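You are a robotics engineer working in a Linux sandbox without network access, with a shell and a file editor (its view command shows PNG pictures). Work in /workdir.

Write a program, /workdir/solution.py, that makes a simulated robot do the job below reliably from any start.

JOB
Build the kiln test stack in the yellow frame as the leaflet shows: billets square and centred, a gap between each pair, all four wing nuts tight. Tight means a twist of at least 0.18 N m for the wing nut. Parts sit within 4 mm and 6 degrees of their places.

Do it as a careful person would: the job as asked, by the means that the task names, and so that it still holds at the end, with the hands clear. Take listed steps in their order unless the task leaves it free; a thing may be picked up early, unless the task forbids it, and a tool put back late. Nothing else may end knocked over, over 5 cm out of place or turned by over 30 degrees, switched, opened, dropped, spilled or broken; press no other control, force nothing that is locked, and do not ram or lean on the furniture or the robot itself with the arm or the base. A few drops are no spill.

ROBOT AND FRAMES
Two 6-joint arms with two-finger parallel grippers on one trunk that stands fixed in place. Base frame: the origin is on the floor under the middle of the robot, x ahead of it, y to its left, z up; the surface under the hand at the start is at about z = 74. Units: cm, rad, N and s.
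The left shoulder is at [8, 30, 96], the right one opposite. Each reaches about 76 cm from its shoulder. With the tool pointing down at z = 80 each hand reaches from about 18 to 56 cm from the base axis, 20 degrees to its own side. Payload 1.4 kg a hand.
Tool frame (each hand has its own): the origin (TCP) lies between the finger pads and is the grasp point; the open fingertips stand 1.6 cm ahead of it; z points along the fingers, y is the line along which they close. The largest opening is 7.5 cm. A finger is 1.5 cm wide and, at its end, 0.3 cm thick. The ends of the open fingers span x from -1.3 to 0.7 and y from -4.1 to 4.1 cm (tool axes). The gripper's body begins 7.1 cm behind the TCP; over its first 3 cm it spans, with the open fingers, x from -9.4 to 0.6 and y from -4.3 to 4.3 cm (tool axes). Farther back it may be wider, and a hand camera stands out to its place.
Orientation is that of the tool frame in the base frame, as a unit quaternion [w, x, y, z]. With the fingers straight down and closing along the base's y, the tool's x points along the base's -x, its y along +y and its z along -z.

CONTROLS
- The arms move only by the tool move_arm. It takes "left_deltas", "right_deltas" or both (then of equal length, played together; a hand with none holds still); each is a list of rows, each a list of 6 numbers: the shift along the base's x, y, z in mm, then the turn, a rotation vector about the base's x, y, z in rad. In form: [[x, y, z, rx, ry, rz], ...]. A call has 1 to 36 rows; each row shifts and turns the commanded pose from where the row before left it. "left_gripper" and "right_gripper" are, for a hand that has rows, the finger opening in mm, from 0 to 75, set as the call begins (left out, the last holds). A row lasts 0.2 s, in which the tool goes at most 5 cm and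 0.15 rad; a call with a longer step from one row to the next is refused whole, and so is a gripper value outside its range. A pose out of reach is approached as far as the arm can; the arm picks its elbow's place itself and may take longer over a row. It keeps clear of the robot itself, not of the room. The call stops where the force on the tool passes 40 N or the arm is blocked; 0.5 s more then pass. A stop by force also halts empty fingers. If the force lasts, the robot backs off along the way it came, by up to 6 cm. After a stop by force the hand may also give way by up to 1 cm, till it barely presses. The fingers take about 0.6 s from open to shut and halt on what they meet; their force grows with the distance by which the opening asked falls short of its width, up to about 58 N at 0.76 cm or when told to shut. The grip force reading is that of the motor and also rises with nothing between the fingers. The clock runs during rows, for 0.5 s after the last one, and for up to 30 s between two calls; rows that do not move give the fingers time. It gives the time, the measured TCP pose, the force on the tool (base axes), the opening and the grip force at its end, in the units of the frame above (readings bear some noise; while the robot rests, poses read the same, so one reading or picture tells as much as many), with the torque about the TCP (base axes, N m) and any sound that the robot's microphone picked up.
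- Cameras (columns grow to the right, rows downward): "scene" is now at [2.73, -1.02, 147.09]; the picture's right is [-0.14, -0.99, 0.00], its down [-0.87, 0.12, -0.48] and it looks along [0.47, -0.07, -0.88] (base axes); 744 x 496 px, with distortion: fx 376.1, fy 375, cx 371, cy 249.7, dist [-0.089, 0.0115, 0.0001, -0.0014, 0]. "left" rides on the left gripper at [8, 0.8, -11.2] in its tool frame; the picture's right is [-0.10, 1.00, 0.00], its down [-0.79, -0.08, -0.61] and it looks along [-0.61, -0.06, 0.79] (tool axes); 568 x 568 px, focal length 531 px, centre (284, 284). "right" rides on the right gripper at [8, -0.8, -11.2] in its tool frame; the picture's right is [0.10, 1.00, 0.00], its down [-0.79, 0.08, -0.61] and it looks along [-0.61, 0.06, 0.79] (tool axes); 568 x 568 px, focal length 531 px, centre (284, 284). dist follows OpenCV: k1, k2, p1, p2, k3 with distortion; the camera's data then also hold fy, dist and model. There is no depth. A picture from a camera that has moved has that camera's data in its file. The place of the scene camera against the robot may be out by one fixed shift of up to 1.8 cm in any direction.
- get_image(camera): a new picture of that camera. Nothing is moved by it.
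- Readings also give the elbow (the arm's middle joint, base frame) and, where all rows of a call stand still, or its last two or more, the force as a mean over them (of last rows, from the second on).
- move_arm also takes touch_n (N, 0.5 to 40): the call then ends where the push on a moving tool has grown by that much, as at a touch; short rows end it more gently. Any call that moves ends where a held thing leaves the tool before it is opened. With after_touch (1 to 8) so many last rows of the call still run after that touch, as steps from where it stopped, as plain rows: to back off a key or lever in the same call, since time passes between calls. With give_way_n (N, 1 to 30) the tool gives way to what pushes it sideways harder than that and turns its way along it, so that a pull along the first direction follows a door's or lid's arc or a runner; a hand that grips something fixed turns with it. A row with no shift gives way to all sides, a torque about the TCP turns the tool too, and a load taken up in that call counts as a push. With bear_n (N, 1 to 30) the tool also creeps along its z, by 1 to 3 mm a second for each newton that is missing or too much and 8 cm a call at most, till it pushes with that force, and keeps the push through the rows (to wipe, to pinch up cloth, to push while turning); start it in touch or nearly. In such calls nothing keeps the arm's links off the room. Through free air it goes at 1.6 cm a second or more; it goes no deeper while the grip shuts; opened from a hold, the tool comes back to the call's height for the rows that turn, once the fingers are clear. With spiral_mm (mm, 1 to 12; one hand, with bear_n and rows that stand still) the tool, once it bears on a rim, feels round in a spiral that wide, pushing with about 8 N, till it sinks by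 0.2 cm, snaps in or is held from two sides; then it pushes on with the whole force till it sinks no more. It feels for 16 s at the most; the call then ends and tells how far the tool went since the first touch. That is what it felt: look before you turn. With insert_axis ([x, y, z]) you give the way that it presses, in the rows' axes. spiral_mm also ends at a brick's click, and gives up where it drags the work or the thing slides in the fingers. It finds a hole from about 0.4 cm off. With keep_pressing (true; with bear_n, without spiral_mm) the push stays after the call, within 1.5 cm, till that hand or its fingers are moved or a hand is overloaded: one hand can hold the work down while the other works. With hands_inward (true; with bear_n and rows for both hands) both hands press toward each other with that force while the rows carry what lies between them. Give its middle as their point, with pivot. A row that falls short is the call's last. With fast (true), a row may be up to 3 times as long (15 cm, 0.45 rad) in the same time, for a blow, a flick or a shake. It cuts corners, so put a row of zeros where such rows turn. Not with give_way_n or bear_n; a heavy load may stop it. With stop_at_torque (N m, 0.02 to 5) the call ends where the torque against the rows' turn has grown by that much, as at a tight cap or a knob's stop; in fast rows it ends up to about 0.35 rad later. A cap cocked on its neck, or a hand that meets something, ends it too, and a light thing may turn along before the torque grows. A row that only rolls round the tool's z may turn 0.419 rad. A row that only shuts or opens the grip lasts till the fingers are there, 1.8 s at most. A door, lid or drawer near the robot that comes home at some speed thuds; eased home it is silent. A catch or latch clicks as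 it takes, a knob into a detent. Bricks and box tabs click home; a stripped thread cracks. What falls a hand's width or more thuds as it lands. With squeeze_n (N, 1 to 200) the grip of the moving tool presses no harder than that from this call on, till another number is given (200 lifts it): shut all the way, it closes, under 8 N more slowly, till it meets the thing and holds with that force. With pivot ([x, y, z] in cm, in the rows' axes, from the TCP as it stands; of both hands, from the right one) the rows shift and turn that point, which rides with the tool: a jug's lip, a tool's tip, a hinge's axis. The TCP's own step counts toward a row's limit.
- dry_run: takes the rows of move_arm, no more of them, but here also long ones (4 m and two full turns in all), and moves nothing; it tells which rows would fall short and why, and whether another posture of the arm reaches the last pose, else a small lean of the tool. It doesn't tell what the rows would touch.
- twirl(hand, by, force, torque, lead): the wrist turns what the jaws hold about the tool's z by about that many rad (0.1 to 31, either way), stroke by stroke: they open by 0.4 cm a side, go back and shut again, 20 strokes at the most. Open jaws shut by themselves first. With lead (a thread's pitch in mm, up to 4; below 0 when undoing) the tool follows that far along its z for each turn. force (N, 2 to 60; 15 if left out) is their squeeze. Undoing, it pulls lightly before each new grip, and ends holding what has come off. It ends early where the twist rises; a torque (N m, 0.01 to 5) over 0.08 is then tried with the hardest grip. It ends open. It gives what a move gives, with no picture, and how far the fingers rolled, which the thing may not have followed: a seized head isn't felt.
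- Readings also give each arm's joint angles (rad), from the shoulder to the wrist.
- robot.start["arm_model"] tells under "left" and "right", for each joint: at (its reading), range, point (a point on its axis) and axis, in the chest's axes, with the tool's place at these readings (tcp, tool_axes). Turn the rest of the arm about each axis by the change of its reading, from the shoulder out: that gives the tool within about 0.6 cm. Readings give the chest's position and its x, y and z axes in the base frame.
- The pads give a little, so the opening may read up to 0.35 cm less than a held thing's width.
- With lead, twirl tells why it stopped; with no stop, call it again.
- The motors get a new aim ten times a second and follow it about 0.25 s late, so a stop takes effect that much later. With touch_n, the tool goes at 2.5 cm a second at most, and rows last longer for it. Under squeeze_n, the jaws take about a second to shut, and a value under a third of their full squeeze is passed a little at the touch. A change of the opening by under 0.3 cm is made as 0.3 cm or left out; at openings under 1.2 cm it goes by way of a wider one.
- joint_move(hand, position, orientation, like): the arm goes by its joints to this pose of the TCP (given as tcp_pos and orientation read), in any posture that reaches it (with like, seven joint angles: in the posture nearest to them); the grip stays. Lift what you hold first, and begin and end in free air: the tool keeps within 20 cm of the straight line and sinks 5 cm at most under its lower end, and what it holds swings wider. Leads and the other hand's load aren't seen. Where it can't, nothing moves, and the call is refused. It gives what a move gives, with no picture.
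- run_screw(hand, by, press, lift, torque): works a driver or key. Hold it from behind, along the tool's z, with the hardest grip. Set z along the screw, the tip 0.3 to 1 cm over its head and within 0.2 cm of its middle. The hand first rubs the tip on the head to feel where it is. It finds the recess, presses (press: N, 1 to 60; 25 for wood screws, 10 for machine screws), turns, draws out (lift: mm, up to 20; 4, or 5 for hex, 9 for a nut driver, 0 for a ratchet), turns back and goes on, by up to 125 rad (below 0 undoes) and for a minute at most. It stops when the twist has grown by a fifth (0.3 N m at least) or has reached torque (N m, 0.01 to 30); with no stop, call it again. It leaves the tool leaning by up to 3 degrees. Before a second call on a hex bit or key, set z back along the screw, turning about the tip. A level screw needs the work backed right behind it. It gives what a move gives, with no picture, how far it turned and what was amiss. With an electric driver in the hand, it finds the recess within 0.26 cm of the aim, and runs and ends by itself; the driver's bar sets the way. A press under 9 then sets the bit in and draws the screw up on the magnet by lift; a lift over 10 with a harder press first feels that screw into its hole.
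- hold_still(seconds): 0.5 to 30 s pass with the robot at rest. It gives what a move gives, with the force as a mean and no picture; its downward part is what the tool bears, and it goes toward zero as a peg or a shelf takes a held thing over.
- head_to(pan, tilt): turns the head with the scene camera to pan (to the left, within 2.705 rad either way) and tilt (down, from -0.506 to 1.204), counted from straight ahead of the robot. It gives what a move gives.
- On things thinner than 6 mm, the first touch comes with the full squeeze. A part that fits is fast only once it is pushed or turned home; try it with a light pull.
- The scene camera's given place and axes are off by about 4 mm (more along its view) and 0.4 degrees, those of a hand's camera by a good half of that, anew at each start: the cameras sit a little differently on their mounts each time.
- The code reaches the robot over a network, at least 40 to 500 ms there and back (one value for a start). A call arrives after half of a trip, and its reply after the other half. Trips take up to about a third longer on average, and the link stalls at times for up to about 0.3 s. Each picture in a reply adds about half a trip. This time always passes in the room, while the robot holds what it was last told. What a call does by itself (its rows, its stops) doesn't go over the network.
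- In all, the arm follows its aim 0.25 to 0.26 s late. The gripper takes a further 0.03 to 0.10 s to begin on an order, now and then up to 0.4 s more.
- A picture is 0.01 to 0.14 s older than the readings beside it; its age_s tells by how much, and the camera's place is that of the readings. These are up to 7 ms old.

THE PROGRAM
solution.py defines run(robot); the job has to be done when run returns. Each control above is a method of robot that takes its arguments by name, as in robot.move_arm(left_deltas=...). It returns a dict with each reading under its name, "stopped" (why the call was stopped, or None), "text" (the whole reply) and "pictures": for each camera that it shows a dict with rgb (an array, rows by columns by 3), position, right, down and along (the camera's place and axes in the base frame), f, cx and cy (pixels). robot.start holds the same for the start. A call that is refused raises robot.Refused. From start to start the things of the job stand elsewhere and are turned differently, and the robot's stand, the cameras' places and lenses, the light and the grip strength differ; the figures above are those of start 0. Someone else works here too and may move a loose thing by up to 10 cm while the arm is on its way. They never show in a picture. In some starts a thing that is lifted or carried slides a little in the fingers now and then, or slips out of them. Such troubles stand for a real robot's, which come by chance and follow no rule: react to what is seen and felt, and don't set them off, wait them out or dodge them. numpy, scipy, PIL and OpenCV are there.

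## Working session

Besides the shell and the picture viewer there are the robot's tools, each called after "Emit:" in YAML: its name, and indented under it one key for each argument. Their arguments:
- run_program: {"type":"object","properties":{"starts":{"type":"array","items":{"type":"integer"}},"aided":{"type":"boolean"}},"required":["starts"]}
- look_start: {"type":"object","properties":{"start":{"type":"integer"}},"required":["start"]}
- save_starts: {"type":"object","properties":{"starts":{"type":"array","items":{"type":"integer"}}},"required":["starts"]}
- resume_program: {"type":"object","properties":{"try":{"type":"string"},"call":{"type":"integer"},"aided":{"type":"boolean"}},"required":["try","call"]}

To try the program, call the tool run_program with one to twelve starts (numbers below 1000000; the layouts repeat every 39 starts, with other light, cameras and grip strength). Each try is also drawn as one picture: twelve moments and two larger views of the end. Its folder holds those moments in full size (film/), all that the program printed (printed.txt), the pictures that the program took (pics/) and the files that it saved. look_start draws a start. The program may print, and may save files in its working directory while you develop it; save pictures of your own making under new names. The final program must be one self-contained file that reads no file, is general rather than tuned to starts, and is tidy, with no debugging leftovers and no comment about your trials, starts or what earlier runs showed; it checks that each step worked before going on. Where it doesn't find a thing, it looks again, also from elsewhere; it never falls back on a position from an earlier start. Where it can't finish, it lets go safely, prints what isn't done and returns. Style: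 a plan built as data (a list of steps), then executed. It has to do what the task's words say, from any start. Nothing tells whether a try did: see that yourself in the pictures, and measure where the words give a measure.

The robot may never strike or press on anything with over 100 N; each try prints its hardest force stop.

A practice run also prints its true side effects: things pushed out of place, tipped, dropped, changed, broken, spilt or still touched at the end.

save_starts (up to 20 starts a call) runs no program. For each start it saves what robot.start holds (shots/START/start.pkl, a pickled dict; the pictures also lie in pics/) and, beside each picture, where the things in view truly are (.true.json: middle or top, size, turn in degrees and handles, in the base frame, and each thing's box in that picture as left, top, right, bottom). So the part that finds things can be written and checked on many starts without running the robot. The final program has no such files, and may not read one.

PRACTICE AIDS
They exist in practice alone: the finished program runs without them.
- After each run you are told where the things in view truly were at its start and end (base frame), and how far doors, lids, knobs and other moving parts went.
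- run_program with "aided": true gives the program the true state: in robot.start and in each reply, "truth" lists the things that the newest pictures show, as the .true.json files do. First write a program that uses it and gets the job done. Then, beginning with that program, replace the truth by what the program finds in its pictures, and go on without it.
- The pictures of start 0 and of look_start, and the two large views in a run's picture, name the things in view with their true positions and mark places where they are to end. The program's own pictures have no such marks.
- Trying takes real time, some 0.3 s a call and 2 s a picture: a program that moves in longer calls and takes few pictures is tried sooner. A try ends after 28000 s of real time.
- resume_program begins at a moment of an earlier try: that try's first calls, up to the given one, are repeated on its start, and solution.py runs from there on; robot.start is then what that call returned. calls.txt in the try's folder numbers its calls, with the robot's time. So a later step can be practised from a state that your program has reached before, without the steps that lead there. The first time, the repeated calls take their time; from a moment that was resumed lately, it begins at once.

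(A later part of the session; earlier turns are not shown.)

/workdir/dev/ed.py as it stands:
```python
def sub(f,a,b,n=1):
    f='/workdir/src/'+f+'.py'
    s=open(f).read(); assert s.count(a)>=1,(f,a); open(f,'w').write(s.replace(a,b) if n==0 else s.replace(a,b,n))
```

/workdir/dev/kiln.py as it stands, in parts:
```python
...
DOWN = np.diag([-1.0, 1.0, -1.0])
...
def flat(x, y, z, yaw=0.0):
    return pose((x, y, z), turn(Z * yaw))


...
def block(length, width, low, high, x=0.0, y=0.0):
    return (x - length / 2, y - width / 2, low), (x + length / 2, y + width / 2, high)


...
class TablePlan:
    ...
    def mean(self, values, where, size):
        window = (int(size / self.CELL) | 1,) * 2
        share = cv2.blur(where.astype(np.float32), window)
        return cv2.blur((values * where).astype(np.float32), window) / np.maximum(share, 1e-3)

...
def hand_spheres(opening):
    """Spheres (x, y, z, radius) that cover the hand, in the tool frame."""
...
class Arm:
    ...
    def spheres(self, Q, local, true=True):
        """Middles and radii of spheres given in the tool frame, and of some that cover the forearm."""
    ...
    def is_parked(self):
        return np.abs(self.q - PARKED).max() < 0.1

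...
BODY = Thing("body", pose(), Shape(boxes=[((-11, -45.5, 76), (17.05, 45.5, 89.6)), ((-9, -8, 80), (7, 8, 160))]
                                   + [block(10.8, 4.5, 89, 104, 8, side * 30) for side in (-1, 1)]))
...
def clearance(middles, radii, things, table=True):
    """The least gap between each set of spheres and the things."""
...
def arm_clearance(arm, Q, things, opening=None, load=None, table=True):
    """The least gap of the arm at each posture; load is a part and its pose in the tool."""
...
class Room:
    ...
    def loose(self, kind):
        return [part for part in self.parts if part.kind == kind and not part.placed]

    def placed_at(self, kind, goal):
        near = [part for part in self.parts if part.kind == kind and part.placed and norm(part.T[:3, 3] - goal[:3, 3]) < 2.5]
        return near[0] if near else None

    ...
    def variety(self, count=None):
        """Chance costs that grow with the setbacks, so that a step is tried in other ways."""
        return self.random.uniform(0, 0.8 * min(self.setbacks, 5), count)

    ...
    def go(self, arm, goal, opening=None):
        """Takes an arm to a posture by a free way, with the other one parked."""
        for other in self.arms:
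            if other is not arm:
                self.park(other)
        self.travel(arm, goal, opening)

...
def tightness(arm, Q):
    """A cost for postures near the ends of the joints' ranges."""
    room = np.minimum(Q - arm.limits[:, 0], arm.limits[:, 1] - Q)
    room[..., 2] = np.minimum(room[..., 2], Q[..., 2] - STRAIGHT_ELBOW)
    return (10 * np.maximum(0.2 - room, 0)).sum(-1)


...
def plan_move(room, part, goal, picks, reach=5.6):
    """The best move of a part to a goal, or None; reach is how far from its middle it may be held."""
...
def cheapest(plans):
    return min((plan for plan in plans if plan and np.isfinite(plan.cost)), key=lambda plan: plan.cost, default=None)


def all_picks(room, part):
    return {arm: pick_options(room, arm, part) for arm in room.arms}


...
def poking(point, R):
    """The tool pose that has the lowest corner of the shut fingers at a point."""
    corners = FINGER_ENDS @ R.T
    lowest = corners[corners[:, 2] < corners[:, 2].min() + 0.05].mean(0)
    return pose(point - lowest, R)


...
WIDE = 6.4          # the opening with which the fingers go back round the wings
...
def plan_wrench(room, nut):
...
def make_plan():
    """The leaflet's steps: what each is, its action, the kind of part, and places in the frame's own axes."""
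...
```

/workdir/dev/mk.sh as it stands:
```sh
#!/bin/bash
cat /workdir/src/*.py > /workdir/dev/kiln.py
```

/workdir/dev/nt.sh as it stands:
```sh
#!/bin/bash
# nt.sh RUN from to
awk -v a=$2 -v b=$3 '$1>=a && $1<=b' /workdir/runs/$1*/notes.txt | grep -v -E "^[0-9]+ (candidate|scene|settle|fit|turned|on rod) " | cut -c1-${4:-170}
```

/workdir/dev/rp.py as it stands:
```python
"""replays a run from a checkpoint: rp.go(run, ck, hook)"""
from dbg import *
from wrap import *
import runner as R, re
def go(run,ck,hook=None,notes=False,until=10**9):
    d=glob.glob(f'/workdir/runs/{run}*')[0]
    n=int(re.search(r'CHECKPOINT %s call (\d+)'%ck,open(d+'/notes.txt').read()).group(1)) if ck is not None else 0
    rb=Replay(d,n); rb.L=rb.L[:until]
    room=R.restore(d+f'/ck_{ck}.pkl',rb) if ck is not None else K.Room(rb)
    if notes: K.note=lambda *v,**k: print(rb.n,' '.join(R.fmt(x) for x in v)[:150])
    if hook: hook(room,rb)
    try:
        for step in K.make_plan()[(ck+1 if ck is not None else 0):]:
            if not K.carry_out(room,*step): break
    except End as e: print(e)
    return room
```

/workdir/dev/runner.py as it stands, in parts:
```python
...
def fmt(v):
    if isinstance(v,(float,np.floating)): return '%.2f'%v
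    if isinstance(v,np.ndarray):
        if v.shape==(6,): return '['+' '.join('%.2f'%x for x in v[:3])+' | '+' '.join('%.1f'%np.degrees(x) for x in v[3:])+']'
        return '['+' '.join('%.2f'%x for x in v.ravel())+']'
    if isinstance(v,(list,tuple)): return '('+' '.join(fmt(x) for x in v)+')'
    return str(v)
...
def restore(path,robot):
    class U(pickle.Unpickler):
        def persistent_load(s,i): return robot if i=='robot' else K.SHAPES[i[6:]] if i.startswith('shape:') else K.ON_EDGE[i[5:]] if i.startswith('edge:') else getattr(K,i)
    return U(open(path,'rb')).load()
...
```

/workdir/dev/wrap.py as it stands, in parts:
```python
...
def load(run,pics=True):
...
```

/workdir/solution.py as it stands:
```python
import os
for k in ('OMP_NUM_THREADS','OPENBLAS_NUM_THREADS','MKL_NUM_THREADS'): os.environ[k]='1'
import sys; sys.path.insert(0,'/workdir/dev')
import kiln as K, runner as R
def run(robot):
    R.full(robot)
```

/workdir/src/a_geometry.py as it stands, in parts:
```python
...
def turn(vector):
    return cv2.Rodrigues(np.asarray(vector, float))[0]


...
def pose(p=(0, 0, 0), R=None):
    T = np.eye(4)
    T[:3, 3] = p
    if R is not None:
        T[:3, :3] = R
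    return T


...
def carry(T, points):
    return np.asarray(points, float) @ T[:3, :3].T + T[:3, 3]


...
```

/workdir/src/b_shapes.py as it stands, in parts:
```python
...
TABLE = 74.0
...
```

```bash
cd /workdir; grep -h -c TROUBLE runs/04[5-7]_*/notes.txt | tr '\n' ' '; grep TROUBLE runs/04[3-7]_*/notes.txt | grep -E "met something|stopped" | cut -c6-140; cat dev/p7.py
```

```text
2 1 0 0 10 10 1 1 0 3 1 3 2 1 0 1 8 0 1 0 6 3 1 0 1 3 1 0 2 0 2 3 0 3 1 2 043_start208/notes.txt:155 TROUBLE lay a green billet the fingers met something
043_start211/notes.txt:369 TROUBLE lay a blue billet the fingers met something
043_start211/notes.txt:378 TROUBLE lay a blue billet the fingers met something
043_start211/notes.txt:596 TROUBLE set on a wing nut the arm was stopped on its way
045_start264/notes.txt:57 TROUBLE lay a red billet the arm was stopped on its way
046_start250/notes.txt:523 TROUBLE set on a wing nut the arm was stopped on its way
046_start250/notes.txt:529 TROUBLE set on a wing nut the arm was stopped on its way
046_start250/notes.txt:538 TROUBLE set on a wing nut the arm was stopped on its way
047_start249/notes.txt:406 TROUBLE thread on a bar the fingers met something
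047_start249/notes.txt:410 TROUBLE thread on a bar the arm was stopped on its way
047_start256/notes.txt:424 TROUBLE thread on a bar the arm was stopped on its way
047_start259/notes.txt:262 TROUBLE lay a blue billet the fingers met something
047_start259/notes.txt:274 TROUBLE lay a blue billet the fingers met something
from dbg import *
FR=pickle.load(open('FR.pkl','rb'))
def room_of(s):
    S,tr=shot(s); r=Room(Fake(S)); r.frame=Thing('frame',flat(round((FR[s][0]-3)/5)*5+3,round(FR[s][1]/5)*5,74)); x,y=r.frame.T[:2,3]
    r.leaflet=obstacle('leaflet',(x+28,y-25,74),(x+40,y+22,103))
    r.parts=truth_things(tr)+[Thing('nut',flat(*t['centre'][:2],74),NUT_ANY_WAY) for t in tr if t['name']=='wing nut']
    r.table=TablePlan.__new__(TablePlan); r.table.low=np.array([max(x-21,19),y-64]); r.table.high=np.array([x+50,y+64])
    for a in r.arms: a.q=PARKED.copy()
    return r
deg=lambda R:np.degrees(np.arccos(-R[2,2]))
if __name__=='__main__':
  for s in eval(sys.argv[1]):
    r=room_of(s); o=''; t0=time.time()
    for f,kind,T in make_plan()[:12]:
        goal=r.frame.T@T; o+=' '+kind[0]
        for it in range(5):
            parts=r.loose(kind); picks={p:all_picks(r,p) for p in parts}; p=None
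            if not parts: o+='?'; break
            m=cheapest([plan_move(r,p,goal,picks[p]) for p in parts])
            if m: p=m.part; o+=m.arm.side[0].upper()+('%.0f'%m.cost if m.cost>2.5 else ''); break
            r.tried.append(0)
            m=cheapest([plan_relay(r,p,goal,picks[p]) for p in parts if any(np.isfinite(c).any() for c,_,_ in picks[p].values())])
            if m: m.part.T=m.goal; o+='[y%.0f]'%abs(m.grip[0,3]); continue
            d=cheapest([plan_drag(r,p) for p in parts])
            if d: o+='[d%.0f]'%deg(d.R); d.part.T=trailing(d.part.T,d.hole,(d.start()+d.path)[None],15)[0,-1]; continue
            o+='[FAIL]'; p=parts[0]; break
        else: o+='[LOOP]'; p=parts[0]
        if p: p.T=goal; p.placed=True
    print(s,r.frame.T[:2,3].astype(int),'%.0fs'%(time.time()-t0),o,flush=True)
```

```bash
cd /workdir; bash dev/nt.sh 047_start259 245 300 170; echo; bash dev/nt.sh 047_start256 400 435 170; cd dev; cat > /tmp/a.py <<'E'
from wrap import *
for run,rng in (('047_start259',(256,275)),('047_start256',(418,426))):
  s,L=load(run)
  for n,name,a,r,t in L:
    if rng[0]<=n<=rng[1] and name=='move_arm':
        sd='left' if 'left_deltas' in a else 'right'
        print(n,sd,len(a[sd+'_deltas']),r[sd+'_tcp_pos'],r[sd+'_force'],r[sd+'_ft_torque'],r[sd+'_width'],(r['stopped'] or '')[:150])
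E
PYTHONPATH=.:$PYTHONPATH python /tmp/a.py
```

```text
245 closed 5.15 [-0.60 1.40 1.60]
247 held blue (0.96 264) [-0.06 -0.01 -0.01 | -0.0 -0.1 0.2] <61>
249 held blue (0.94 263) [0.00 0.01 -0.25 | 0.3 2.4 0.0] <62>
251 held blue (0.94 260) [0.06 0.01 -0.03 | -0.1 -0.1 -0.0] <63>
254 down [-0.08 0.04 -0.01 | 0.2 0.1 0.1] [-0.40 0.50 -0.40]
257 paint blue [41.02 -20.30] 9 0.00 0.00 9.00
257 found blue True [41.02 -20.30 86.10] 90.04 <64>
257 placed blue [-0.08 0.02 0.00] 0.07
257 CHECKPOINT 11 call 257 t 492.50
257 STEP 12 lay a blue billet
257 move blue right 3.26 [32.41 5.84] [-2.61 0.00 1.18] 0.54 6.90
259 paint blue [32.43 5.91] 9 0.00 0.00 9.00
259 found blue True [32.43 5.91 74.90] 1.94 <65>
262 TROUBLE lay a blue billet the fingers met something
268 paint blue [32.43 5.84] 18 0.00 0.00 18.00
268 survey ((bar [52.30 -16.80] 90) (blue [32.40 5.80] 2) (bar [59.50 -6.30] 86) (nut [43.70 -67.40] 0) (nut [27.40 -64.30] 0) (nut [46.20 19.30] 0) (nut [32.20 24.70] 0)
268 move blue right 3.62 [32.43 5.84] [-2.61 0.00 1.18] 0.54 6.90
271 paint blue [32.45 5.86] 9 0.00 0.00 9.00
271 found blue True [32.45 5.86 74.90] 1.88 <67>
274 TROUBLE lay a blue billet the fingers met something
280 paint blue [32.44 5.84] 18 0.00 0.00 18.00
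280 survey ((bar [52.30 -16.80] 90) (blue [32.40 5.80] 2) (bar [59.50 -6.40] 86) (nut [43.60 -67.40] 0) (nut [27.40 -64.30] 0) (nut [32.20 24.70] 0) (nut [46.20 19.30] 0)
280 move blue right 3.88 [32.44 5.84] [-1.69 0.00 1.13] 0.66 6.90
283 paint blue [32.44 5.89] 9 0.00 0.00 9.00
283 found blue True [32.44 5.89 74.90] 1.95 <69>
287 closed 5.15 [1.80 -0.30 2.80]
289 held blue (0.95 268) [-0.06 -0.01 0.00 | -0.1 -0.1 -0.2] <70>
291 held blue (0.93 262) [0.02 -0.01 -0.02 | 0.1 0.0 -0.0] <71>
293 held blue (0.98 275) [-0.01 0.02 0.01 | 0.1 0.0 0.1] <72>
296 down [0.06 -0.07 0.07 | 0.1 -0.0 -0.2] [1.80 -0.10 -1.00]
299 paint blue [33.78 -20.33] 9 0.00 0.00 9.00
299 found blue True [33.78 -20.33 86.10] 89.78 <73>
299 placed blue [0.07 -0.01 -0.00] 0.18
299 CHECKPOINT 12 call 299 t 584.00
299 STEP 13 true up the blue billets

404 hole 1.00 -0.03
404 held bar (0.92 196) [-0.00 -0.00 0.00 | -0.1 -0.0 0.0] <105>
407 dipped [-0.07 -0.00 -0.95 | -1.7 1.1 0.2] [-0.60 -0.10 -2.40]
408 hole 1.00 -0.03
408 held bar (0.94 200) [-0.00 0.00 0.00 | -0.2 0.0 0.0] <106>
408 heights [-0.79 -1.10] [-0.07 -0.00 -0.95 | -1.9 1.1 0.3]
409 down [-0.07 0.03 0.06 | 0.0 0.0 0.0] [0.00 0.10 0.00]
412 found bar True [33.30 -2.71 87.89] 0.55 <107>
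412 placed bar [0.14 0.10 -0.01] 0.32
412 CHECKPOINT 14 call 412 t 755.80
412 STEP 15 thread on a bar
412 move bar left 3.04 [47.15 -14.24] [3.79 -0.00 0.95] 0.66 3.90
416 found bar True [47.20 -14.61 74.90] 93.22 <108>
421 closed 2.16 [0.60 -0.50 1.90]
423 hole 1.00 -0.03
423 held bar (0.89 166) [-0.28 0.04 -0.11 | 0.0 -0.3 0.7] <109>
424 TROUBLE thread on a bar the arm was stopped on its way
431 survey ((bar [47.00 -14.30] 94) (nut [42.10 32.10] 0) (nut [32.60 -50.30] 0) (nut [30.10 33.70] 0) (nut [33.60 -55.20] 0)) <110>
431 move bar left 3.82 [46.96 -14.30] [3.79 -0.00 0.95] 0.66 3.90
434 found bar True [47.07 -14.15 74.85] 93.39 <111>
256 right 7 [42.09, -22.55, 93.37] [0.1, 0.4, -1.1] [-0.02, -0.04, -0.03] 6.16 
258 right 26 [31.63, 4.38, 80.04] [0.3, -0.1, -0.5] [-0.02, 0.02, 0.01] 6.95 
260 right 6 [31.41, 5.04, 79.55] [1.8, -2.7, 10.0] [0.07, 1.52, 0.35] 6.95 
261 right 1 [31.33, 5.08, 79.26] [2.7, -3.9, 17.8] [0.06, 2.76, 0.42] 6.95 
262 right 7 [30.97, 5.21, 78.21] [5.4, -7.2, 34.3] [0.12, 5.09, 0.95] 6.95 
263 right 1 [30.92, 5.42, 78.3] [4.6, -6.2, 32.7] [0.11, 4.76, 0.91] 6.95 
264 right 1 [30.92, 5.42, 78.28] [5.2, -6.1, 33.6] [0.08, 4.82, 0.9] 7.49 
265 right 8 [31.33, 4.86, 79.21] [1.4, -3.3, 16.2] [0.21, 2.41, 0.55] 7.49 
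266 right 36 [23.66, -57.3, 93.6] [1.3, -1.0, -0.4] [0.03, -0.01, -0.01] 7.49 
267 right 10 [9.03, -55.24, 95.13] [0.4, -0.1, -0.6] [-0.01, 0.01, -0.03] 7.49 
269 right 36 [37.11, 4.8, 84.76] [-0.3, -1.6, 1.5] [-0.07, 0.03, 0.02] 6.91 
270 right 7 [31.71, 4.49, 80.13] [1.2, -0.3, 0.2] [-0.03, 0.0, 0.03] 6.91 
272 right 6 [31.56, 5.06, 79.7] [2.5, -2.6, 9.9] [0.02, 1.49, 0.25] 6.91 
273 right 1 [31.41, 5.07, 79.29] [3.5, -3.5, 19.5] [-0.01, 2.86, 0.39] 6.91 
274 right 7 [30.92, 5.36, 78.01] [6.0, -5.2, 34.2] [0.1, 5.12, 0.86] 6.91 
275 right 1 [30.96, 5.48, 78.2] [5.3, -6.3, 31.4] [0.07, 4.84, 0.9] 6.91 
418 left 6 [46.16, -12.74, 77.03] [0.1, -0.1, 0.1] [0.04, 0.02, 0.01] 3.89 
419 left 1 [45.96, -12.39, 76.64] [1.3, -0.2, 3.3] [0.05, -0.02, 0.01] 3.86 
420 left 1 [45.93, -12.34, 76.69] [-1.3, 2.3, 0.4] [-0.04, -0.04, -0.03] 3.89 
421 left 1 [46.1, -12.47, 76.72] [0.6, -0.5, 1.9] [0.07, -0.01, 0.01] 2.16 
422 left 7 [45.39, -11.24, 78.36] [-0.5, -1.0, -1.8] [0.05, -0.03, -0.03] 2.16 
424 left 35 [33.47, -17.86, 102.99] [0.2, 0.4, -1.9] [0.01, 0.09, -0.02] 2.16 
425 left 26 [45.92, -12.26, 79.79] [-1.6, 1.1, -1.2] [0.08, -0.02, 0.01] 2.16 
426 left 9 [46.11, -12.21, 76.71] [0.6, 0.2, 2.4] [0.26, 0.02, 0.01] 2.16 
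```

```bash
cd /workdir/dev; cat body2.py; ls body* ; grep -l "body2.pkl\|dry_run" *.py
```

```text
import sys; sys.path.insert(0,'/workdir/dev')
from wrap import load
import numpy as np, glob, os, re, pickle
import kiln as K
class Rb: pass
rows=[];ok=[]
for run in sorted(glob.glob('/workdir/runs/04*')+glob.glob('/workdir/runs/03[5-9]*')):
    if not os.path.exists(run+'/log.pkl'): continue
    try: s,L=load(run)
    except Exception as e: continue
    if 'arm_model' not in s: continue
    rb=Rb(); rb.start=s
    try: arms={sd:K.Arm(rb,sd) for sd in ('left','right')}
    except Exception as e: print(run,e); continue
    for n,name,k,r,t in L:
        if name!='move_arm': continue
        for sd in arms:
            if sd+'_deltas' not in k: continue
            a=arms[sd]; q=np.array(r[sd+'_joint angles'])[K.JOINTS]
            hit="robot's body" in r['text']
            T=a.nominal(q)
            if hit or (T[0,3]<34 and T[2,3]<82):
                loc=K.hand_spheres(r[sd+'_width']); m,rad=a.spheres(q,loc,true=False)
                g=K.BODY.distance(m)-rad
                _,pts,_=a.skeleton(q)
                item=(os.path.basename(run),n,sd,q,T,g.min(),g.argmin(),m[g.argmin()],pts)
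                (rows if hit else ok).append(item)
                if hit: print(item[:3],q.round(2),T[:3,3].round(1),'gap %.2f'%g.min(),g.argmin()-len(loc),m[g.argmin()].round(1),pts[3].round(1),pts[4].round(1),re.search(r'short by [\d.]+',r['text']).group(0))
pickle.dump((rows,ok),open('body2.pkl','wb'))
print(len(ok))
for item in sorted(ok,key=lambda i:i[5])[:25]:
    print(item[:3],item[3].round(2),item[4][:3,3].round(1),'gap %.2f'%item[5],item[6],item[7].round(1),item[8][3].round(1),item[8][4].round(1))
body2.pkl
body2.py
body2.py
```

```bash
cd /workdir/dev; cat > /tmp/a.py <<'E'
from wrap import *
s,L=load('047_start256')
for n,name,a,r,t in L:
    if n==424: print(r['text'][:900]); print(a.keys())
E
PYTHONPATH=.:$PYTHONPATH python /tmp/a.py; cat ../runs/047_start259/printed.txt | head -40 | cut -c1-250
```

```text
time: 790.2
left_tcp_pos: [33.47, -17.86, 102.99]
left_orientation: [0.323, 0.012, 0.939, -0.114]
left_force: [0.2, 0.4, -1.9]
left_ft_torque: [0.01, 0.09, -0.02]
left_width: 2.16
left_finger_force: 52.7
left_joint angles: [1.127, 0.951, 0.0, 0.3, 1.349, 2.039, 0.969]
left_elbow: [16.1, 8.81, 111.29]
left hand out of reach, approached as far as the arm can: row 26 (row 26: the arm can't take that pose from this posture; short by 1.2 cm and 0.07 rad)
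right_tcp_pos: [7.92, -54.75, 98.63]
right_orientation: [0.007, 0.68, 0.733, -0.006]
right_force: [-0.1, 0.6, -0.5]
right_ft_torque: [-0.01, 0.0, -0.02]
right_width: 3.16
right_finger_force: 0.0
right_joint angles: [-1.494, 0.058, 0.0, 1.738, 1.326, 1.571, 0.002]
right_elbow: [6.3, -33.51, 122.41]
left joints allow a turn about the tool's z of: [0.0, 0.0]
chest position: [0.01, -0.0, 95.99]
chest axes: [[1.0, 0.0, 0.0], [0.0, 1.0, 0.0], [0.0,
dict_keys(['left_deltas'])
thread on a sticker: the sticker isn't where it was
lay a blue billet: the fingers met something
lay a blue billet: the fingers met something
done
cpu 94 s, mem 304 MB
```

```bash
cd /workdir; cp -r src src_bak9; cd dev; cat > /tmp/e.py <<'E'
from ed import sub
sub('e_arm','''def hand_spheres(opening):
    """Spheres (x, y, z, radius) that cover the hand, in the tool frame."""''','''def hand_spheres(opening, sign):
    """Spheres (x, y, z, radius) that cover the hand and its camera, in the tool frame."""''')
sub('e_arm','''    spheres += [(x, 0, -11.6, 0.9) for x in np.arange(-1.0, 6.0, 1.2)] + [(7.6, y, -12, 1.9) for y in (-0.5, 0.5)]
''','''    spheres += [(x, sign * (0.2 + 0.07 * x), -12.3, 0.8) for x in np.arange(-1.0, 7.5, 1.1)]
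    housing = pose((8.85, sign * 0.85, -12.3), turn(-Y * 0.66))
    spheres += [(*carry(housing, corner), 0.85) for corner in itertools.product((-0.6, 0.6), repeat=3)]
''')
sub('e_arm','hand_spheres(self.opening))','hand_spheres(self.opening, self.sign))')
sub('f_room','hand_spheres(arm.opening if opening is None else opening)','hand_spheres(arm.opening if opening is None else opening, arm.sign)')
sub('j_nuts','hand_spheres(7.5))','hand_spheres(7.5, arm.sign))')
E
PYTHONPATH=.:$PYTHONPATH python /tmp/e.py; bash mk.sh; sed -i "s/K.hand_spheres(r\[sd+'_width'\])/K.hand_spheres(r[sd+'_width'],a.sign)/" body2.py; python body2.py | cut -c1-220
```

```text
('037_start60', 102, 'right') [-0.17  0.25  2.56 -0.07  1.59  0.01] [ 33.3 -34.9  76.7] gap 1.57 -4 [ 19.5 -33.7  84.3] [ 28.  -33.7 100.5] [ 34.4 -34.8  95.2] short by 0.6
('037_start60', 103, 'right') [-0.17  0.25  2.56 -0.07  1.59  0.01] [ 33.3 -34.9  76.7] gap 1.60 -4 [ 19.5 -33.7  84.2] [ 28.  -33.7 100.5] [ 34.4 -34.8  95.3] short by 1.6
('037_start60', 104, 'right') [-0.17  0.25  2.56 -0.07  1.59  0.01] [ 33.3 -34.9  76.7] gap 1.60 -4 [ 19.5 -33.7  84.2] [ 28.  -33.7 100.5] [ 34.4 -34.8  95.3] short by 1.7
('037_start60', 105, 'right') [-0.17  0.25  2.56 -0.07  1.59  0.01] [ 33.4 -34.9  76.6] gap 1.61 -4 [ 19.5 -33.7  84.2] [ 28.  -33.7 100.4] [ 34.4 -34.8  95.2] short by 0.4
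/workdir/runs/039_start61 'left'
/workdir/runs/041_start202 'left'
('043_start208', 155, 'left') [0.24 0.21 2.55 0.12 1.63 0.19] [29.4 24.3 76.9] gap -1.03 -4 [16.9 25.1 86.4] [ 27.6  24.6 101.3] [33.1 23.3 95.1] short by 0.6
('043_start211', 369, 'left') [0.69 0.35 2.31 0.23 1.75 0.56] [29.9 11.1 77.7] gap -1.01 -4 [16.9 12.6 86.5] [ 27.4  12.3 102.1] [31.8  8.6 95.9] short by 0.7
('043_start211', 378, 'left') [0.69 0.35 2.3  0.23 1.75 0.56] [29.8 11.1 77.6] gap -1.03 -4 [16.9 12.6 86.4] [ 27.5  12.2 101.9] [31.8  8.6 95.8] short by 0.6
('043_start211', 596, 'left') [-0.02 -0.04  2.48  0.69  1.57  0.02] [23.1 30.4 83.4] gap -1.00 -2 [13.2 31.3 95.7] [ 27.3  30.5 107.4] [ 31.3  30.6 100. ] short by 1.1
('045_start264', 57, 'right') [-0.05 -0.49  2.33  1.27  1.55  0.04] [ 17.2 -30.   94.5] gap 0.74 -3 [  7.7 -30.8 105.6] [ 20.7 -30.7 118.7] [ 24.9 -30.9 111.4] short by 0.8
('046_start250', 523, 'left') [-0.03 -0.04  2.49  0.7   1.58 -0.07] [22.7 30.8 83.3] gap -1.11 -4 [13.1 31.5 95.8] [ 27.3  30.5 107.3] [31.2 30.6 99.9] short by 0.4
('046_start250', 529, 'left') [-0.05 -0.07  2.48  0.71  1.59 -0.07] [22.9 31.5 84. ] gap -1.27 -4 [13.  31.6 96.2] [ 26.9  31.1 108.1] [ 30.9  31.3 100.7] short by 0.9
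('046_start250', 538, 'left') [-0.07 -0.07  2.48  0.73  1.59 -0.06] [22.9 31.7 84.1] gap -1.20 -4 [13.  31.6 96.5] [ 27.   31.5 108.2] [ 31.   31.7 100.9] short by 1.2
3286
('037_start60', 107, 'right') [-0.18  0.13  2.55  0.2   1.58  0.  ] [ 29.3 -34.4  78.5] gap -1.27 114 [ 16.6 -33.4  88. ] [ 27.3 -33.9 102.9] [ 32.9 -34.9  96.8]
('043_start211', 34, 'right') [-0.42  0.39  2.35  0.39  1.6  -0.47] [ 26.5 -41.6  76.1] gap -1.08 116 [ 16.8 -42.   88.5] [ 30.8 -40.9 100.1] [ 34.5 -42.6  92.7]
('043_start208', 157, 'left') [0.24 0.22 2.55 0.12 1.63 0.19] [29.3 24.4 76.8] gap -1.07 114 [16.8 25.1 86.3] [ 27.6  24.7 101.2] [33.1 23.3 95. ]
('043_start211', 380, 'left') [0.69 0.36 2.3  0.23 1.75 0.56] [29.8 11.2 77.5] gap -1.06 114 [16.8 12.7 86.4] [ 27.5  12.2 101.9] [31.8  8.6 95.7]
('043_start211', 33, 'right') [-0.42  0.39  2.35  0.39  1.6  -0.46] [ 26.5 -41.6  76.1] gap -1.05 116 [ 16.9 -42.   88.6] [ 30.9 -41.  100.1] [ 34.5 -42.6  92.8]
('043_start217', 64, 'right') [1.02 0.95 1.3  0.85 1.69 1.  ] [28.1  9.4 76.3] gap -1.05 116 [16.9  9.2 87.3] [ 30.1   9.5 100.7] [32.3 13.2 93.5]
('047_start253', 329, 'left') [0.46 0.34 2.41 0.24 1.65 0.42] [28.5 18.2 76.1] gap -1.04 114 [16.9 18.7 86.7] [ 29.   18.5 100.5] [33.5 16.3 93.8]
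('043_start208', 156, 'left') [0.24 0.21 2.55 0.12 1.63 0.19] [29.4 24.3 76.9] gap -1.03 114 [16.9 25.1 86.4] [ 27.6  24.6 101.3] [33.1 23.3 95.1]
('043_start211', 379, 'left') [0.69 0.35 2.3  0.23 1.75 0.56] [29.8 11.1 77.6] gap -1.03 114 [16.9 12.6 86.4] [ 27.5  12.2 101.9] [31.8  8.6 95.8]
('043_start211', 371, 'left') [0.69 0.35 2.31 0.23 1.76 0.56] [29.9 11.2 77.6] gap -1.03 114 [16.9 12.6 86.4] [ 27.4  12.3 102. ] [31.8  8.6 95.8]
('043_start211', 370, 'left') [0.69 0.35 2.31 0.23 1.75 0.56] [29.9 11.1 77.7] gap -1.01 114 [16.9 12.6 86.5] [ 27.4  12.3 102.1] [31.8  8.6 95.9]
('043_start214', 47, 'right') [-0.28  0.41  2.36  0.47  1.56 -0.2 ] [ 25.5 -36.2  76.1] gap -1.01 114 [ 16.9 -37.4  89.3] [ 32.  -37.4  99.6] [ 35.1 -38.3  91.9]
('043_start214', 45, 'right') [-0.27  0.42  2.35  0.48  1.56 -0.19] [ 25.3 -35.9  76. ] gap -0.99 114 [ 16.9 -37.1  89.3] [ 32.2 -37.2  99.4] [ 35.2 -38.   91.6]
('043_start211', 377, 'left') [0.69 0.33 2.29 0.27 1.75 0.57] [29.8 11.1 78.3] gap -0.98 114 [16.9 12.5 87.2] [ 27.6  12.2 102.7] [31.9  8.6 96.5]
('045_start238', 58, 'left') [0.6  0.48 2.2  0.47 1.58 0.6 ] [26.6 13.  76.1] gap -0.97 114 [16.9 13.2 88.5] [ 31.1  12.7 100.1] [34.3 10.5 92.6]
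('043_start214', 46, 'right') [-0.27  0.41  2.36  0.47  1.56 -0.2 ] [ 25.6 -36.1  76.1] gap -0.96 114 [ 16.9 -37.3  89.3] [ 32.1 -37.3  99.6] [ 35.2 -38.2  91.8]
('046_start244', 199, 'right') [0.96 0.54 1.8  0.57 1.9  0.95] [30.7  1.8 81.6] gap -0.95 114 [17.   0.7 89.3] [ 27.4   0.6 105.8] [30.6  5.1 99.5]
('045_start238', 272, 'right') [-0.36  0.41  2.35  0.42  1.6  -0.28] [ 26.2 -39.4  76. ] gap -0.95 114 [ 17.  -39.9  88.8] [ 31.5 -39.6  99.8] [ 35.  -40.9  92.3]
('044_start230', 56, 'right') [0.28 0.38 2.39 0.4  1.54 0.23] [ 26.2 -22.7  76.1] gap -0.94 116 [ 17.  -23.6  88.8] [ 31.3 -22.7 100. ] [ 34.9 -21.7  92.5]
('044_start230', 55, 'right') [0.28 0.38 2.39 0.4  1.54 0.23] [ 26.2 -22.7  76.1] gap -0.94 116 [ 17.  -23.7  88.8] [ 31.3 -22.7 100. ] [ 34.9 -21.7  92.5]
('043_start217', 63, 'right') [1.02 0.95 1.29 0.85 1.69 1.  ] [28.2  9.4 76.4] gap -0.93 116 [17.   9.2 87.5] [ 30.2   9.5 100.9] [32.5 13.2 93.7]
('047_start253', 328, 'left') [0.46 0.26 2.39 0.33 1.64 0.42] [28.7 18.  78.3] gap -0.93 114 [17.  18.7 88.7] [ 29.   18.5 102.7] [33.6 16.2 96. ]
('046_start244', 200, 'right') [0.96 0.54 1.8  0.57 1.9  0.95] [30.8  1.8 81.5] gap -0.92 114 [17.   0.7 89.2] [ 27.4   0.5 105.8] [30.6  5.1 99.5]
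('043_start208', 154, 'left') [0.24 0.15 2.52 0.22 1.62 0.18] [29.5 24.2 78.7] gap -0.92 114 [17.  25.1 88.2] [ 27.7  24.7 103. ] [33.2 23.4 96.8]
('047_start253', 331, 'left') [0.46 0.34 2.41 0.22 1.65 0.43] [28.7 18.1 76. ] gap -0.92 114 [17.  18.6 86.5] [ 29.   18.5 100.4] [33.6 16.2 93.8]
```

```bash
cd /workdir/dev; cat > /tmp/a.py <<'E'
from rp import *
for d in sorted(glob.glob('/workdir/runs/04[67]_*')):
    room=R.restore(d+'/ck_5.pkl',None)
    x,y=room.frame.T[:2,3]
    off=np.array([x-(round((x-3)/5)*5+3),y-round(y/5)*5])
    print(d[-12:],off,[a.errors[K.ERROR_AT['base']][:2] for a in room.arms],np.mean([a.errors[K.ERROR_AT['base']][:2] for a in room.arms],0)-off)
E
PYTHONPATH=.:$PYTHONPATH python /tmp/a.py
```

```text
046_start235 [ 1.49 -0.2 ] [array([ 1.16, -0.1 ]), array([ 2.24, -0.05])] [0.21 0.12]
046_start236 [0.55 0.95] [array([0.94, 1.61]), array([0.71, 1.11])] [0.28 0.41]
046_start243 [-1.22 -1.25] [array([-1.44, -0.92]), array([-2.26, -1.36])] [-0.63  0.11]
046_start244 [-1.15  0.24] [array([-1.73,  0.42]), array([-1.95,  0.35])] [-0.69  0.14]
046_start245 [ 0.01 -1.03] [array([ 0.65, -1.69]), array([-0.11, -1.11])] [ 0.26 -0.37]
046_start246 [-0.35  0.81] [array([0.67, 0.94]), array([-0.42,  0.4 ])] [ 0.47 -0.14]
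046_start247 [-1.1  -0.12] [array([-2.32, -0.04]), array([-1.5 , -0.37])] [-0.81 -0.09]
046_start248 [0.15 0.94] [array([0.62, 0.82]), array([0.72, 1.02])] [ 0.52 -0.02]
046_start249 [ 0.71 -1.42] [array([ 1.3 , -1.16]), array([ 2.37, -1.4 ])] [1.13 0.14]
046_start250 [-1.71 -0.64] [array([-1.8 , -0.52]), array([-1.12, -1.08])] [ 0.26 -0.16]
046_start251 [-0.72 -0.91] [array([-3.14, -0.61]), array([ 0.29, -0.83])] [-0.71  0.19]
046_start252 [ 1.34 -0.3 ] [array([ 1.18, -0.06]), array([ 0.9, -0.2])] [-0.3   0.17]
047_start245 [ 0.01 -1.04] [array([ 0.67, -1.73]), array([-0.1 , -1.16])] [ 0.28 -0.4 ]
047_start249 [ 0.71 -1.41] [array([ 1.27, -1.22]), array([ 2.34, -1.37])] [1.09 0.12]
047_start250 [-1.71 -0.64] [array([-1.82, -0.51]), array([-1.15, -1.09])] [ 0.23 -0.16]
047_start253 [1.4  0.07] [array([1.8 , 0.16]), array([2.63, 0.42])] [0.82 0.22]
047_start254 [ 1.5  -0.14] [array([ 0.78, -0.82]), array([ 1.53, -0.2 ])] [-0.34 -0.37]
047_start255 [-0.13 -1.47] [array([-0.52, -1.4 ]), array([-0.88, -1.67])] [-0.57 -0.06]
047_start256 [0.19 0.2 ] [array([1.11, 0.18]), array([-0.63, -0.2 ])] [ 0.05 -0.21]
047_start257 [-0.29  1.37] [array([1.14, 1.33]), array([1.36, 1.77])] [1.53 0.18]
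047_start258 [ 1.06 -1.6 ] [array([ 0.09, -1.71]), array([ 0.95, -1.62])] [-0.54 -0.06]
047_start259 [-0.6  -0.42] [array([-1.92,  0.01]), array([-2.61, -0.91])] [-1.67 -0.03]
047_start260 [0.5  1.19] [array([0.24, 1.18]), array([2.02, 1.26])] [0.63 0.03]
047_start261 [0.84 0.66] [array([0.27, 0.78]), array([1.89, 0.22])] [ 0.23 -0.15]
```

```bash
cd /workdir/dev; grep -n "def block" -A4 ../src/b_shapes.py; cat > /tmp/a.py <<'E'
from dbg import *
for sign in (1,-1):
  for pitch,roll in K.POKES+((0.85,0),(1.0,.8),(1.0,-.8),(1.08,1.1),(1.08,-1.1)):
    R=turn(-Y*pitch)@DOWN@turn(Z*roll)
    T=poking(np.array([0,0,TABLE+1.6-0.7]),R)
    s=hand_spheres(0.0,sign)
    z=carry(T,s[:,:3])[:,2]-s[:,3]-TABLE
    print(sign,pitch,roll,'cam %.2f'%z[-8:].min(),'other %.2f'%z[:-8][s[:-8,2]<-1].min(), s[:-8][s[:-8,2]<-1][z[:-8][s[:-8,2]<-1].argmin()])
E
PYTHONPATH=.:$PYTHONPATH python /tmp/a.py; grep -h " drag " ../runs/04[3-7]_*/notes.txt | awk '{print $(NF-4)}' | sort | uniq -c
```

```text
74:def block(length, width, low, high, x=0.0, y=0.0):
75-    return (x - length / 2, y - width / 2, low), (x + length / 2, y + width / 2, high)
76-
77-
78-def frame_shape():
1 0.6 0 cam 6.04 other 3.53 [ 0.2 -0.6 -2.   0.5]
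1 0.78 0 cam 3.41 other 3.19 [ 0.2 -0.6 -2.   0.5]
1 0.9 0.8 cam 3.85 other 2.62 [ 0.2 -0.6 -2.   0.5]
1 0.9 -0.8 cam 2.90 other 2.62 [ 0.2  0.6 -2.   0.5]
1 1.08 0.95 cam 2.26 other 2.03 [ 0.2 -0.6 -2.   0.5]
1 1.08 -0.95 cam 1.04 other 2.03 [ 0.2  0.6 -2.   0.5]
1 0.85 0 cam 2.35 other 3.03 [ 0.2 -0.6 -2.   0.5]
1 1.0 0.8 cam 2.48 other 2.34 [ 0.2 -0.6 -2.   0.5]
1 1.0 -0.8 cam 1.46 other 2.34 [ 0.2  0.6 -2.   0.5]
1 1.08 1.1 cam 3.24 other 1.93 [-0.4 -3.6 -7.9  1.2]
1 1.08 -1.1 cam 1.90 other 1.93 [-0.4  3.6 -7.9  1.2]
-1 0.6 0 cam 6.04 other 3.53 [ 0.2 -0.6 -2.   0.5]
-1 0.78 0 cam 3.41 other 3.19 [ 0.2 -0.6 -2.   0.5]
-1 0.9 0.8 cam 2.90 other 2.62 [ 0.2 -0.6 -2.   0.5]
-1 0.9 -0.8 cam 3.85 other 2.62 [ 0.2  0.6 -2.   0.5]
-1 1.08 0.95 cam 1.04 other 2.03 [ 0.2 -0.6 -2.   0.5]
-1 1.08 -0.95 cam 2.26 other 2.03 [ 0.2  0.6 -2.   0.5]
-1 0.85 0 cam 2.35 other 3.03 [ 0.2 -0.6 -2.   0.5]
-1 1.0 0.8 cam 1.46 other 2.34 [ 0.2 -0.6 -2.   0.5]
-1 1.0 -0.8 cam 2.48 other 2.34 [ 0.2  0.6 -2.   0.5]
-1 1.08 1.1 cam 1.90 other 1.93 [-0.4 -3.6 -7.9  1.2]
-1 1.08 -1.1 cam 3.24 other 1.93 [-0.4  3.6 -7.9  1.2]
    115 0.60
     21 0.78
     13 0.90
      3 1.08
```

```bash
cd /workdir/dev; cp ../runs/047_start249/solution.py /tmp/stub.py; cat $(ls ../src_bak9/*.py) > kiln_prev.py; cat mk.sh; cat > /tmp/e.py <<'E'
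from ed import sub
sub('f_room','((-11, -45.5, 76), (17.05, 45.5, 89.6))','((-11, -45.5, 76), (16.3, 45.5, 89.6))')
sub('f_room','block(10.8, 4.5, 89, 104, 8, side * 30)','block(9.8, 4.5, 89, 104, 8, side * 30)')
sub('f_room','''    body_gap = clearance(*arm.spheres(Q, local, true=False), [BODY], table=False)
    return np.minimum(clearance(*arm.spheres(Q, local), things, table), np.maximum(body_gap, 4 * body_gap - 1.2))
''','''    true, read = arm.spheres(Q, local), arm.spheres(Q, local, true=False)
    body_gap = np.minimum(clearance(*read, [BODY], table=False), clearance(*true, [BODY], table=False) + 0.9)
    return np.minimum(clearance(*true, things, table), np.maximum(body_gap, 4 * body_gap - 1.2))
''')
E
PYTHONPATH=.:$PYTHONPATH python /tmp/e.py; bash mk.sh
cat > cam2.py <<'E'
from rp import *
import kiln_prev as O, copy
from multiprocessing import Pool
NEW=K.arm_clearance
def old(arm,Q,things,opening=None,load=None,table=True): return O.arm_clearance(arm,Q,things,opening,load,table)
def plan(room,step):
    name,action,kind,places=step
    room.random=np.random.default_rng(0); room.setbacks=0
    if not kind: return
    goal=room.frame.T@places[0]
    if action is K.stack_part:
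        picks={p:K.all_picks(room,p) for p in room.loose(kind)}
        m=K.cheapest([K.plan_move(room,p,goal,o) for p,o in picks.items()])
        return (m.cost,m.arm.side[0],np.arccos(-m.grip[2,2])) if m else (99,'-',0)
    if action in (K.run_down,K.tighten):
        try: w=K.plan_wrench(room,room.placed_at(kind,goal))
        except K.Trouble: return (99,'-',0)
        return w.cost,w.arm.side[0],w.pitch,np.degrees(w.stroke),w.spare
def job(d):
    out=[]
    for i,step in enumerate(K.make_plan()):
        if i==0 or step[1] not in (K.stack_part,K.run_down,K.tighten): continue
        room=R.restore(d+f'/ck_{i-1}.pkl',None)
        K.arm_clearance=old; a=plan(room,step)
        K.arm_clearance=NEW; b=plan(room,step)
        if abs(a[0]-b[0])>0.5: out.append('%s %d %s: %s -> %s'%(d[-12:],i,step[0],R.fmt(a),R.fmt(b)))
    return out
if __name__=='__main__':
    with Pool(2) as p:
        for o in p.imap(job,sorted(glob.glob('/workdir/runs/04[67]_*'))):
            for l in o: print(l,flush=True)
E
time python cam2.py
```

```text
#!/bin/bash
cat /workdir/src/*.py > /workdir/dev/kiln.py
046_start235 1 lay a red billet: (0.66 r 0.15) -> (1.28 r 0.00)
046_start235 12 lay a blue billet: (3.14 l 0.30) -> (3.73 l 0.42)
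046_start243 12 lay a blue billet: (3.23 r 0.30) -> (3.73 l 0.42)
046_start244 2 lay a red billet: (7.84 r 0.15) -> (9.56 r 0.15)
046_start247 6 lay a green billet: (2.46 r 0.00) -> (3.44 r 0.15)
046_start251 9 thread on a sticker: (1.13 l 0.66) -> (1.71 l 0.42)
047_start253 10 thread on a sticker: (6.00 l 0.66) -> (7.36 l 0.66)
047_start254 4 thread on a sticker: (99 - 0) -> (2.69 r 0.66)
047_start259 2 lay a red billet: (2.47 r 0.15) -> (3.74 r 0.00)
047_start259 7 lay a green billet: (4.66 r 0.15) -> (6.93 r 0.54)
047_start259 12 lay a blue billet: (3.26 r 0.54) -> (3.91 r 0.00)
047_start260 27 tighten a wing nut: (10.98 l 0.87 90.00 0.26) -> (12.47 l 0.80 90.00 0.26)
real	4m44.892s
user	9m9.189s
sys	0m5.754s
```

```bash
cd /workdir/dev; cat > /tmp/e.py <<'E'
from ed import sub
sub('f_room','(16.3, 45.5, 89.6)','(16.05, 45.5, 89.6)')
sub('f_room','block(9.8, 4.5,','block(9.4, 4.2,')
sub('e_arm','(*carry(housing, corner), 0.85)','(*carry(housing, corner), 1.1)')
E
PYTHONPATH=.:$PYTHONPATH python /tmp/e.py; bash mk.sh
cat > /tmp/a.py <<'E'
from cam2 import *
for d in sorted(glob.glob('/workdir/runs/04[67]_*')):
    room=R.restore(d+'/ck_23.pkl',None)
    if room.frame.T[0,3]<45: continue
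    P=K.make_plan()
    for i in (17,19,21,23,24,25,26,27):
        room=R.restore(d+f'/ck_{i-1}.pkl',None)
        K.arm_clearance=old; a=plan(room,P[i]); K.arm_clearance=NEW; b=plan(room,P[i])
        if a[0]>5 or abs(a[0]-b[0])>.3: print(d[-12:],room.frame.T[:2,3],i,R.fmt(a),R.fmt(b))
room=go('047_start249',13,None,True,until=401)
E
PYTHONPATH=.:$PYTHONPATH python /tmp/a.py 2>&1 | grep -v -E "^[0-9]+ (fit|settle|scene|paint|candidate|wrench)" | cut -c1-170
```

```text
046_start246 [47.65 -4.19] 17 (10.48 l 0.87 90.00 0.26) (10.48 l 0.87 90.00 0.26)
046_start246 [47.65 -4.19] 21 (6.20 r 0.80 90.00 0.50) (6.20 r 0.80 90.00 0.50)
046_start246 [47.65 -4.19] 25 (6.39 r 0.70 90.00 0.50) (6.39 r 0.70 90.00 0.50)
046_start246 [47.65 -4.19] 27 (10.89 l 0.80 90.00 0.26) (10.89 l 0.80 90.00 0.26)
046_start249 [ 48.71 -16.42] 17 (6.20 r 0.80 90.00 0.50) (6.20 r 0.80 90.00 0.50)
046_start249 [ 48.71 -16.42] 25 (5.30 r 0.45 90.00 0.50) (5.30 r 0.45 90.00 0.50)
046_start249 [ 48.71 -16.42] 27 (6.70 r 0.80 90.00 0.50) (6.70 r 0.80 90.00 0.50)
047_start249 [ 48.71 -16.41] 17 (6.20 r 0.80 90.00 0.50) (6.20 r 0.80 90.00 0.50)
047_start249 [ 48.71 -16.41] 25 (5.30 r 0.45 90.00 0.50) (5.30 r 0.45 90.00 0.50)
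047_start249 [ 48.71 -16.41] 27 (6.70 r 0.80 90.00 0.50) (6.70 r 0.80 90.00 0.50)
047_start254 [ 49.5  -10.14] 17 (10.98 r 0.87 90.00 0.26) (10.98 r 0.87 90.00 0.26)
047_start254 [ 49.5  -10.14] 21 (5.40 r 0.60 90.00 0.50) (5.40 r 0.60 90.00 0.50)
047_start254 [ 49.5  -10.14] 25 (5.90 r 0.60 90.00 0.50) (5.90 r 0.60 90.00 0.50)
047_start254 [ 49.5  -10.14] 27 (10.98 r 0.87 90.00 0.26) (11.03 r 0.80 90.00 0.26)
047_start257 [47.71 -8.63] 17 (7.65 r 0.87 90.00 0.50) (7.65 r 0.87 90.00 0.50)
047_start257 [47.71 -8.63] 21 (5.40 r 0.60 90.00 0.50) (5.40 r 0.60 90.00 0.50)
047_start257 [47.71 -8.63] 25 (5.84 r 0.45 90.00 0.50) (5.84 r 0.45 90.00 0.50)
047_start257 [47.71 -8.63] 27 (8.76 r 0.80 90.00 0.50) (8.76 r 0.80 90.00 0.50)
047_start260 [48.5  -3.81] 17 (10.55 l 0.87 90.00 0.26) (10.55 l 0.87 90.00 0.26)
047_start260 [48.5  -3.81] 21 (5.80 r 0.70 90.00 0.50) (5.80 r 0.70 90.00 0.50)
047_start260 [48.5  -3.81] 25 (5.90 r 0.60 90.00 0.50) (5.90 r 0.60 90.00 0.50)
047_start260 [48.5  -3.81] 27 (10.98 l 0.87 90.00 0.26) (12.47 l 0.80 90.00 0.26)
389 drag left 16.66 [76.06 6.99 75.80] 1.08 [-15.20 -3.52 -29.86 1.41]
392 found bar True [78.81 14.71 74.90] 72.91
394 poked [0.28 -0.17 -0.04 | -0.3 -1.1 0.3] [-2.20 0.70 0.40]
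396 dragged [-0.12 0.04 -1.19 | 0.1 0.2 0.2] [0.60 -0.90 -1.50] [-15.20 -3.52 -29.86 1.41]
397 expected [54.62 9.64] 9.58
399 survey ((bar [65.20 -12.60] 76) (bar [66.80 9.00] 38) (nut [41.40 -60.30] 0) (nut [41.80 29.20] 0) (nut [54.20 -52.50] 0) (nut [54.90 26.80] 0))
399 drag left 13.70 [60.32 3.90 75.80] 0.60 [-11.58 2.79 -19.49 6.19]
end of log at get_image
```

```bash
cd /workdir/dev; cat > /tmp/e.py <<'E'
from ed import sub
sub('k_turning','''        if usable.any():
            usable[usable] = arm_clearance(arm, Q[usable, 0], others, WIDE) > -0.1
        costs = np.where(usable, tightness(arm, Q).max(1), np.inf) + 4 * pitch + 0.5 * arm.is_parked() + room.variety()
''','''        gaps = arm_clearance(arm, Q[:, 0], others, WIDE)
        costs = tightness(arm, Q).max(1) + 10 * np.maximum(-0.1 - gaps, 0) + 4 * pitch + 0.5 * arm.is_parked() + room.variety()
        costs[~usable | (gaps < -0.35)] = np.inf
''')
E
cp kiln.py kiln_b.py
PYTHONPATH=.:$PYTHONPATH python /tmp/e.py; bash mk.sh
cat > /tmp/a.py <<'E'
from cam2 import *
import kiln_b as B
rng=np.random.default_rng(0)
P=K.make_plan()
for run in ('046_start246','047_start254','047_start257','047_start260'):
    for i in (26,27):
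        res=[]
        for t in range(8):
            room=R.restore(f'/workdir/runs/{run}/ck_{i-1}.pkl',None)
            for p in room.parts:
                if p.kind=='nut': p.T=K.flat(*p.T[:3,3],rng.uniform(0,np.pi))
            nut=room.placed_at('nut',room.frame.T@P[i][3][0])
            o=[]
            for M in (O,B,K):
                try: w=M.plan_wrench(room,nut); o.append('%.1f'%w.cost)
                except M.Trouble: o.append('FAIL')
            res.append('/'.join(o))
        print(run,i,' '.join(res),flush=True)
E
PYTHONPATH=.:$PYTHONPATH python /tmp/a.py 2>&1 | cut -c1-190
```

```text
046_start246 26 1.9/1.9/1.9 1.9/1.9/1.9 1.9/1.9/1.9 1.9/1.9/1.9 1.9/1.9/1.9 1.9/1.9/1.9 1.9/1.9/1.9 1.9/1.9/1.9
046_start246 27 10.9/10.9/10.9 10.9/10.9/10.9 9.8/10.9/10.9 10.9/10.9/10.9 10.9/10.9/10.9 10.9/10.9/10.9 10.9/10.9/10.9 10.9/10.9/10.9
047_start254 26 2.2/2.2/2.2 2.2/2.2/2.2 2.2/2.2/2.2 2.2/2.2/2.2 2.2/2.2/2.2 2.2/2.2/2.2 2.2/2.2/2.2 2.2/2.2/2.2
047_start254 27 11.0/11.0/11.0 11.0/11.0/11.0 11.0/11.0/11.0 11.0/11.0/11.0 11.0/11.0/11.0 11.0/11.0/11.0 11.0/11.0/11.0 11.0/11.0/11.0
047_start257 26 1.2/1.2/1.2 1.2/1.2/1.2 1.2/1.2/1.2 1.2/1.2/1.2 1.2/1.2/1.2 1.2/1.2/1.2 1.2/1.2/1.2 1.2/1.2/1.2
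047_start257 27 8.8/8.8/8.8 8.8/8.8/8.8 8.8/8.8/8.8 8.8/8.8/8.8 8.8/8.8/8.8 8.8/8.8/8.8 8.8/8.8/8.8 8.8/8.8/8.8
047_start260 26 2.5/2.5/2.5 2.5/2.5/2.5 2.5/2.5/2.5 2.5/2.5/2.5 2.5/2.5/2.5 2.5/2.5/2.5 2.5/2.5/2.5 2.5/2.5/2.5
047_start260 27 11.2/13.1/12.6 13.1/13.1/12.6 13.1/13.1/12.6 13.1/13.1/12.6 13.1/13.1/12.6 11.2/13.1/12.6 13.1/13.1/12.6 13.1/13.1/12.6
```

```bash
cd /workdir; bash dev/mk.sh; cat dev/main_run.py; cp dev/main_run.py solution.py; rm -f runs/046_*/ck_{1,2,3,4,6,7,8,9,10,11,12}.pkl; df -h . | tail -1
```

```text
import os
for k in ('OMP_NUM_THREADS','OPENBLAS_NUM_THREADS','MKL_NUM_THREADS'): os.environ[k]='1'
import sys; sys.path.insert(0,'/workdir/dev')
import kiln as K, runner as R
def run(robot):
    R.full(robot)
/dev/vda        252G   32G   50G  39% /
```

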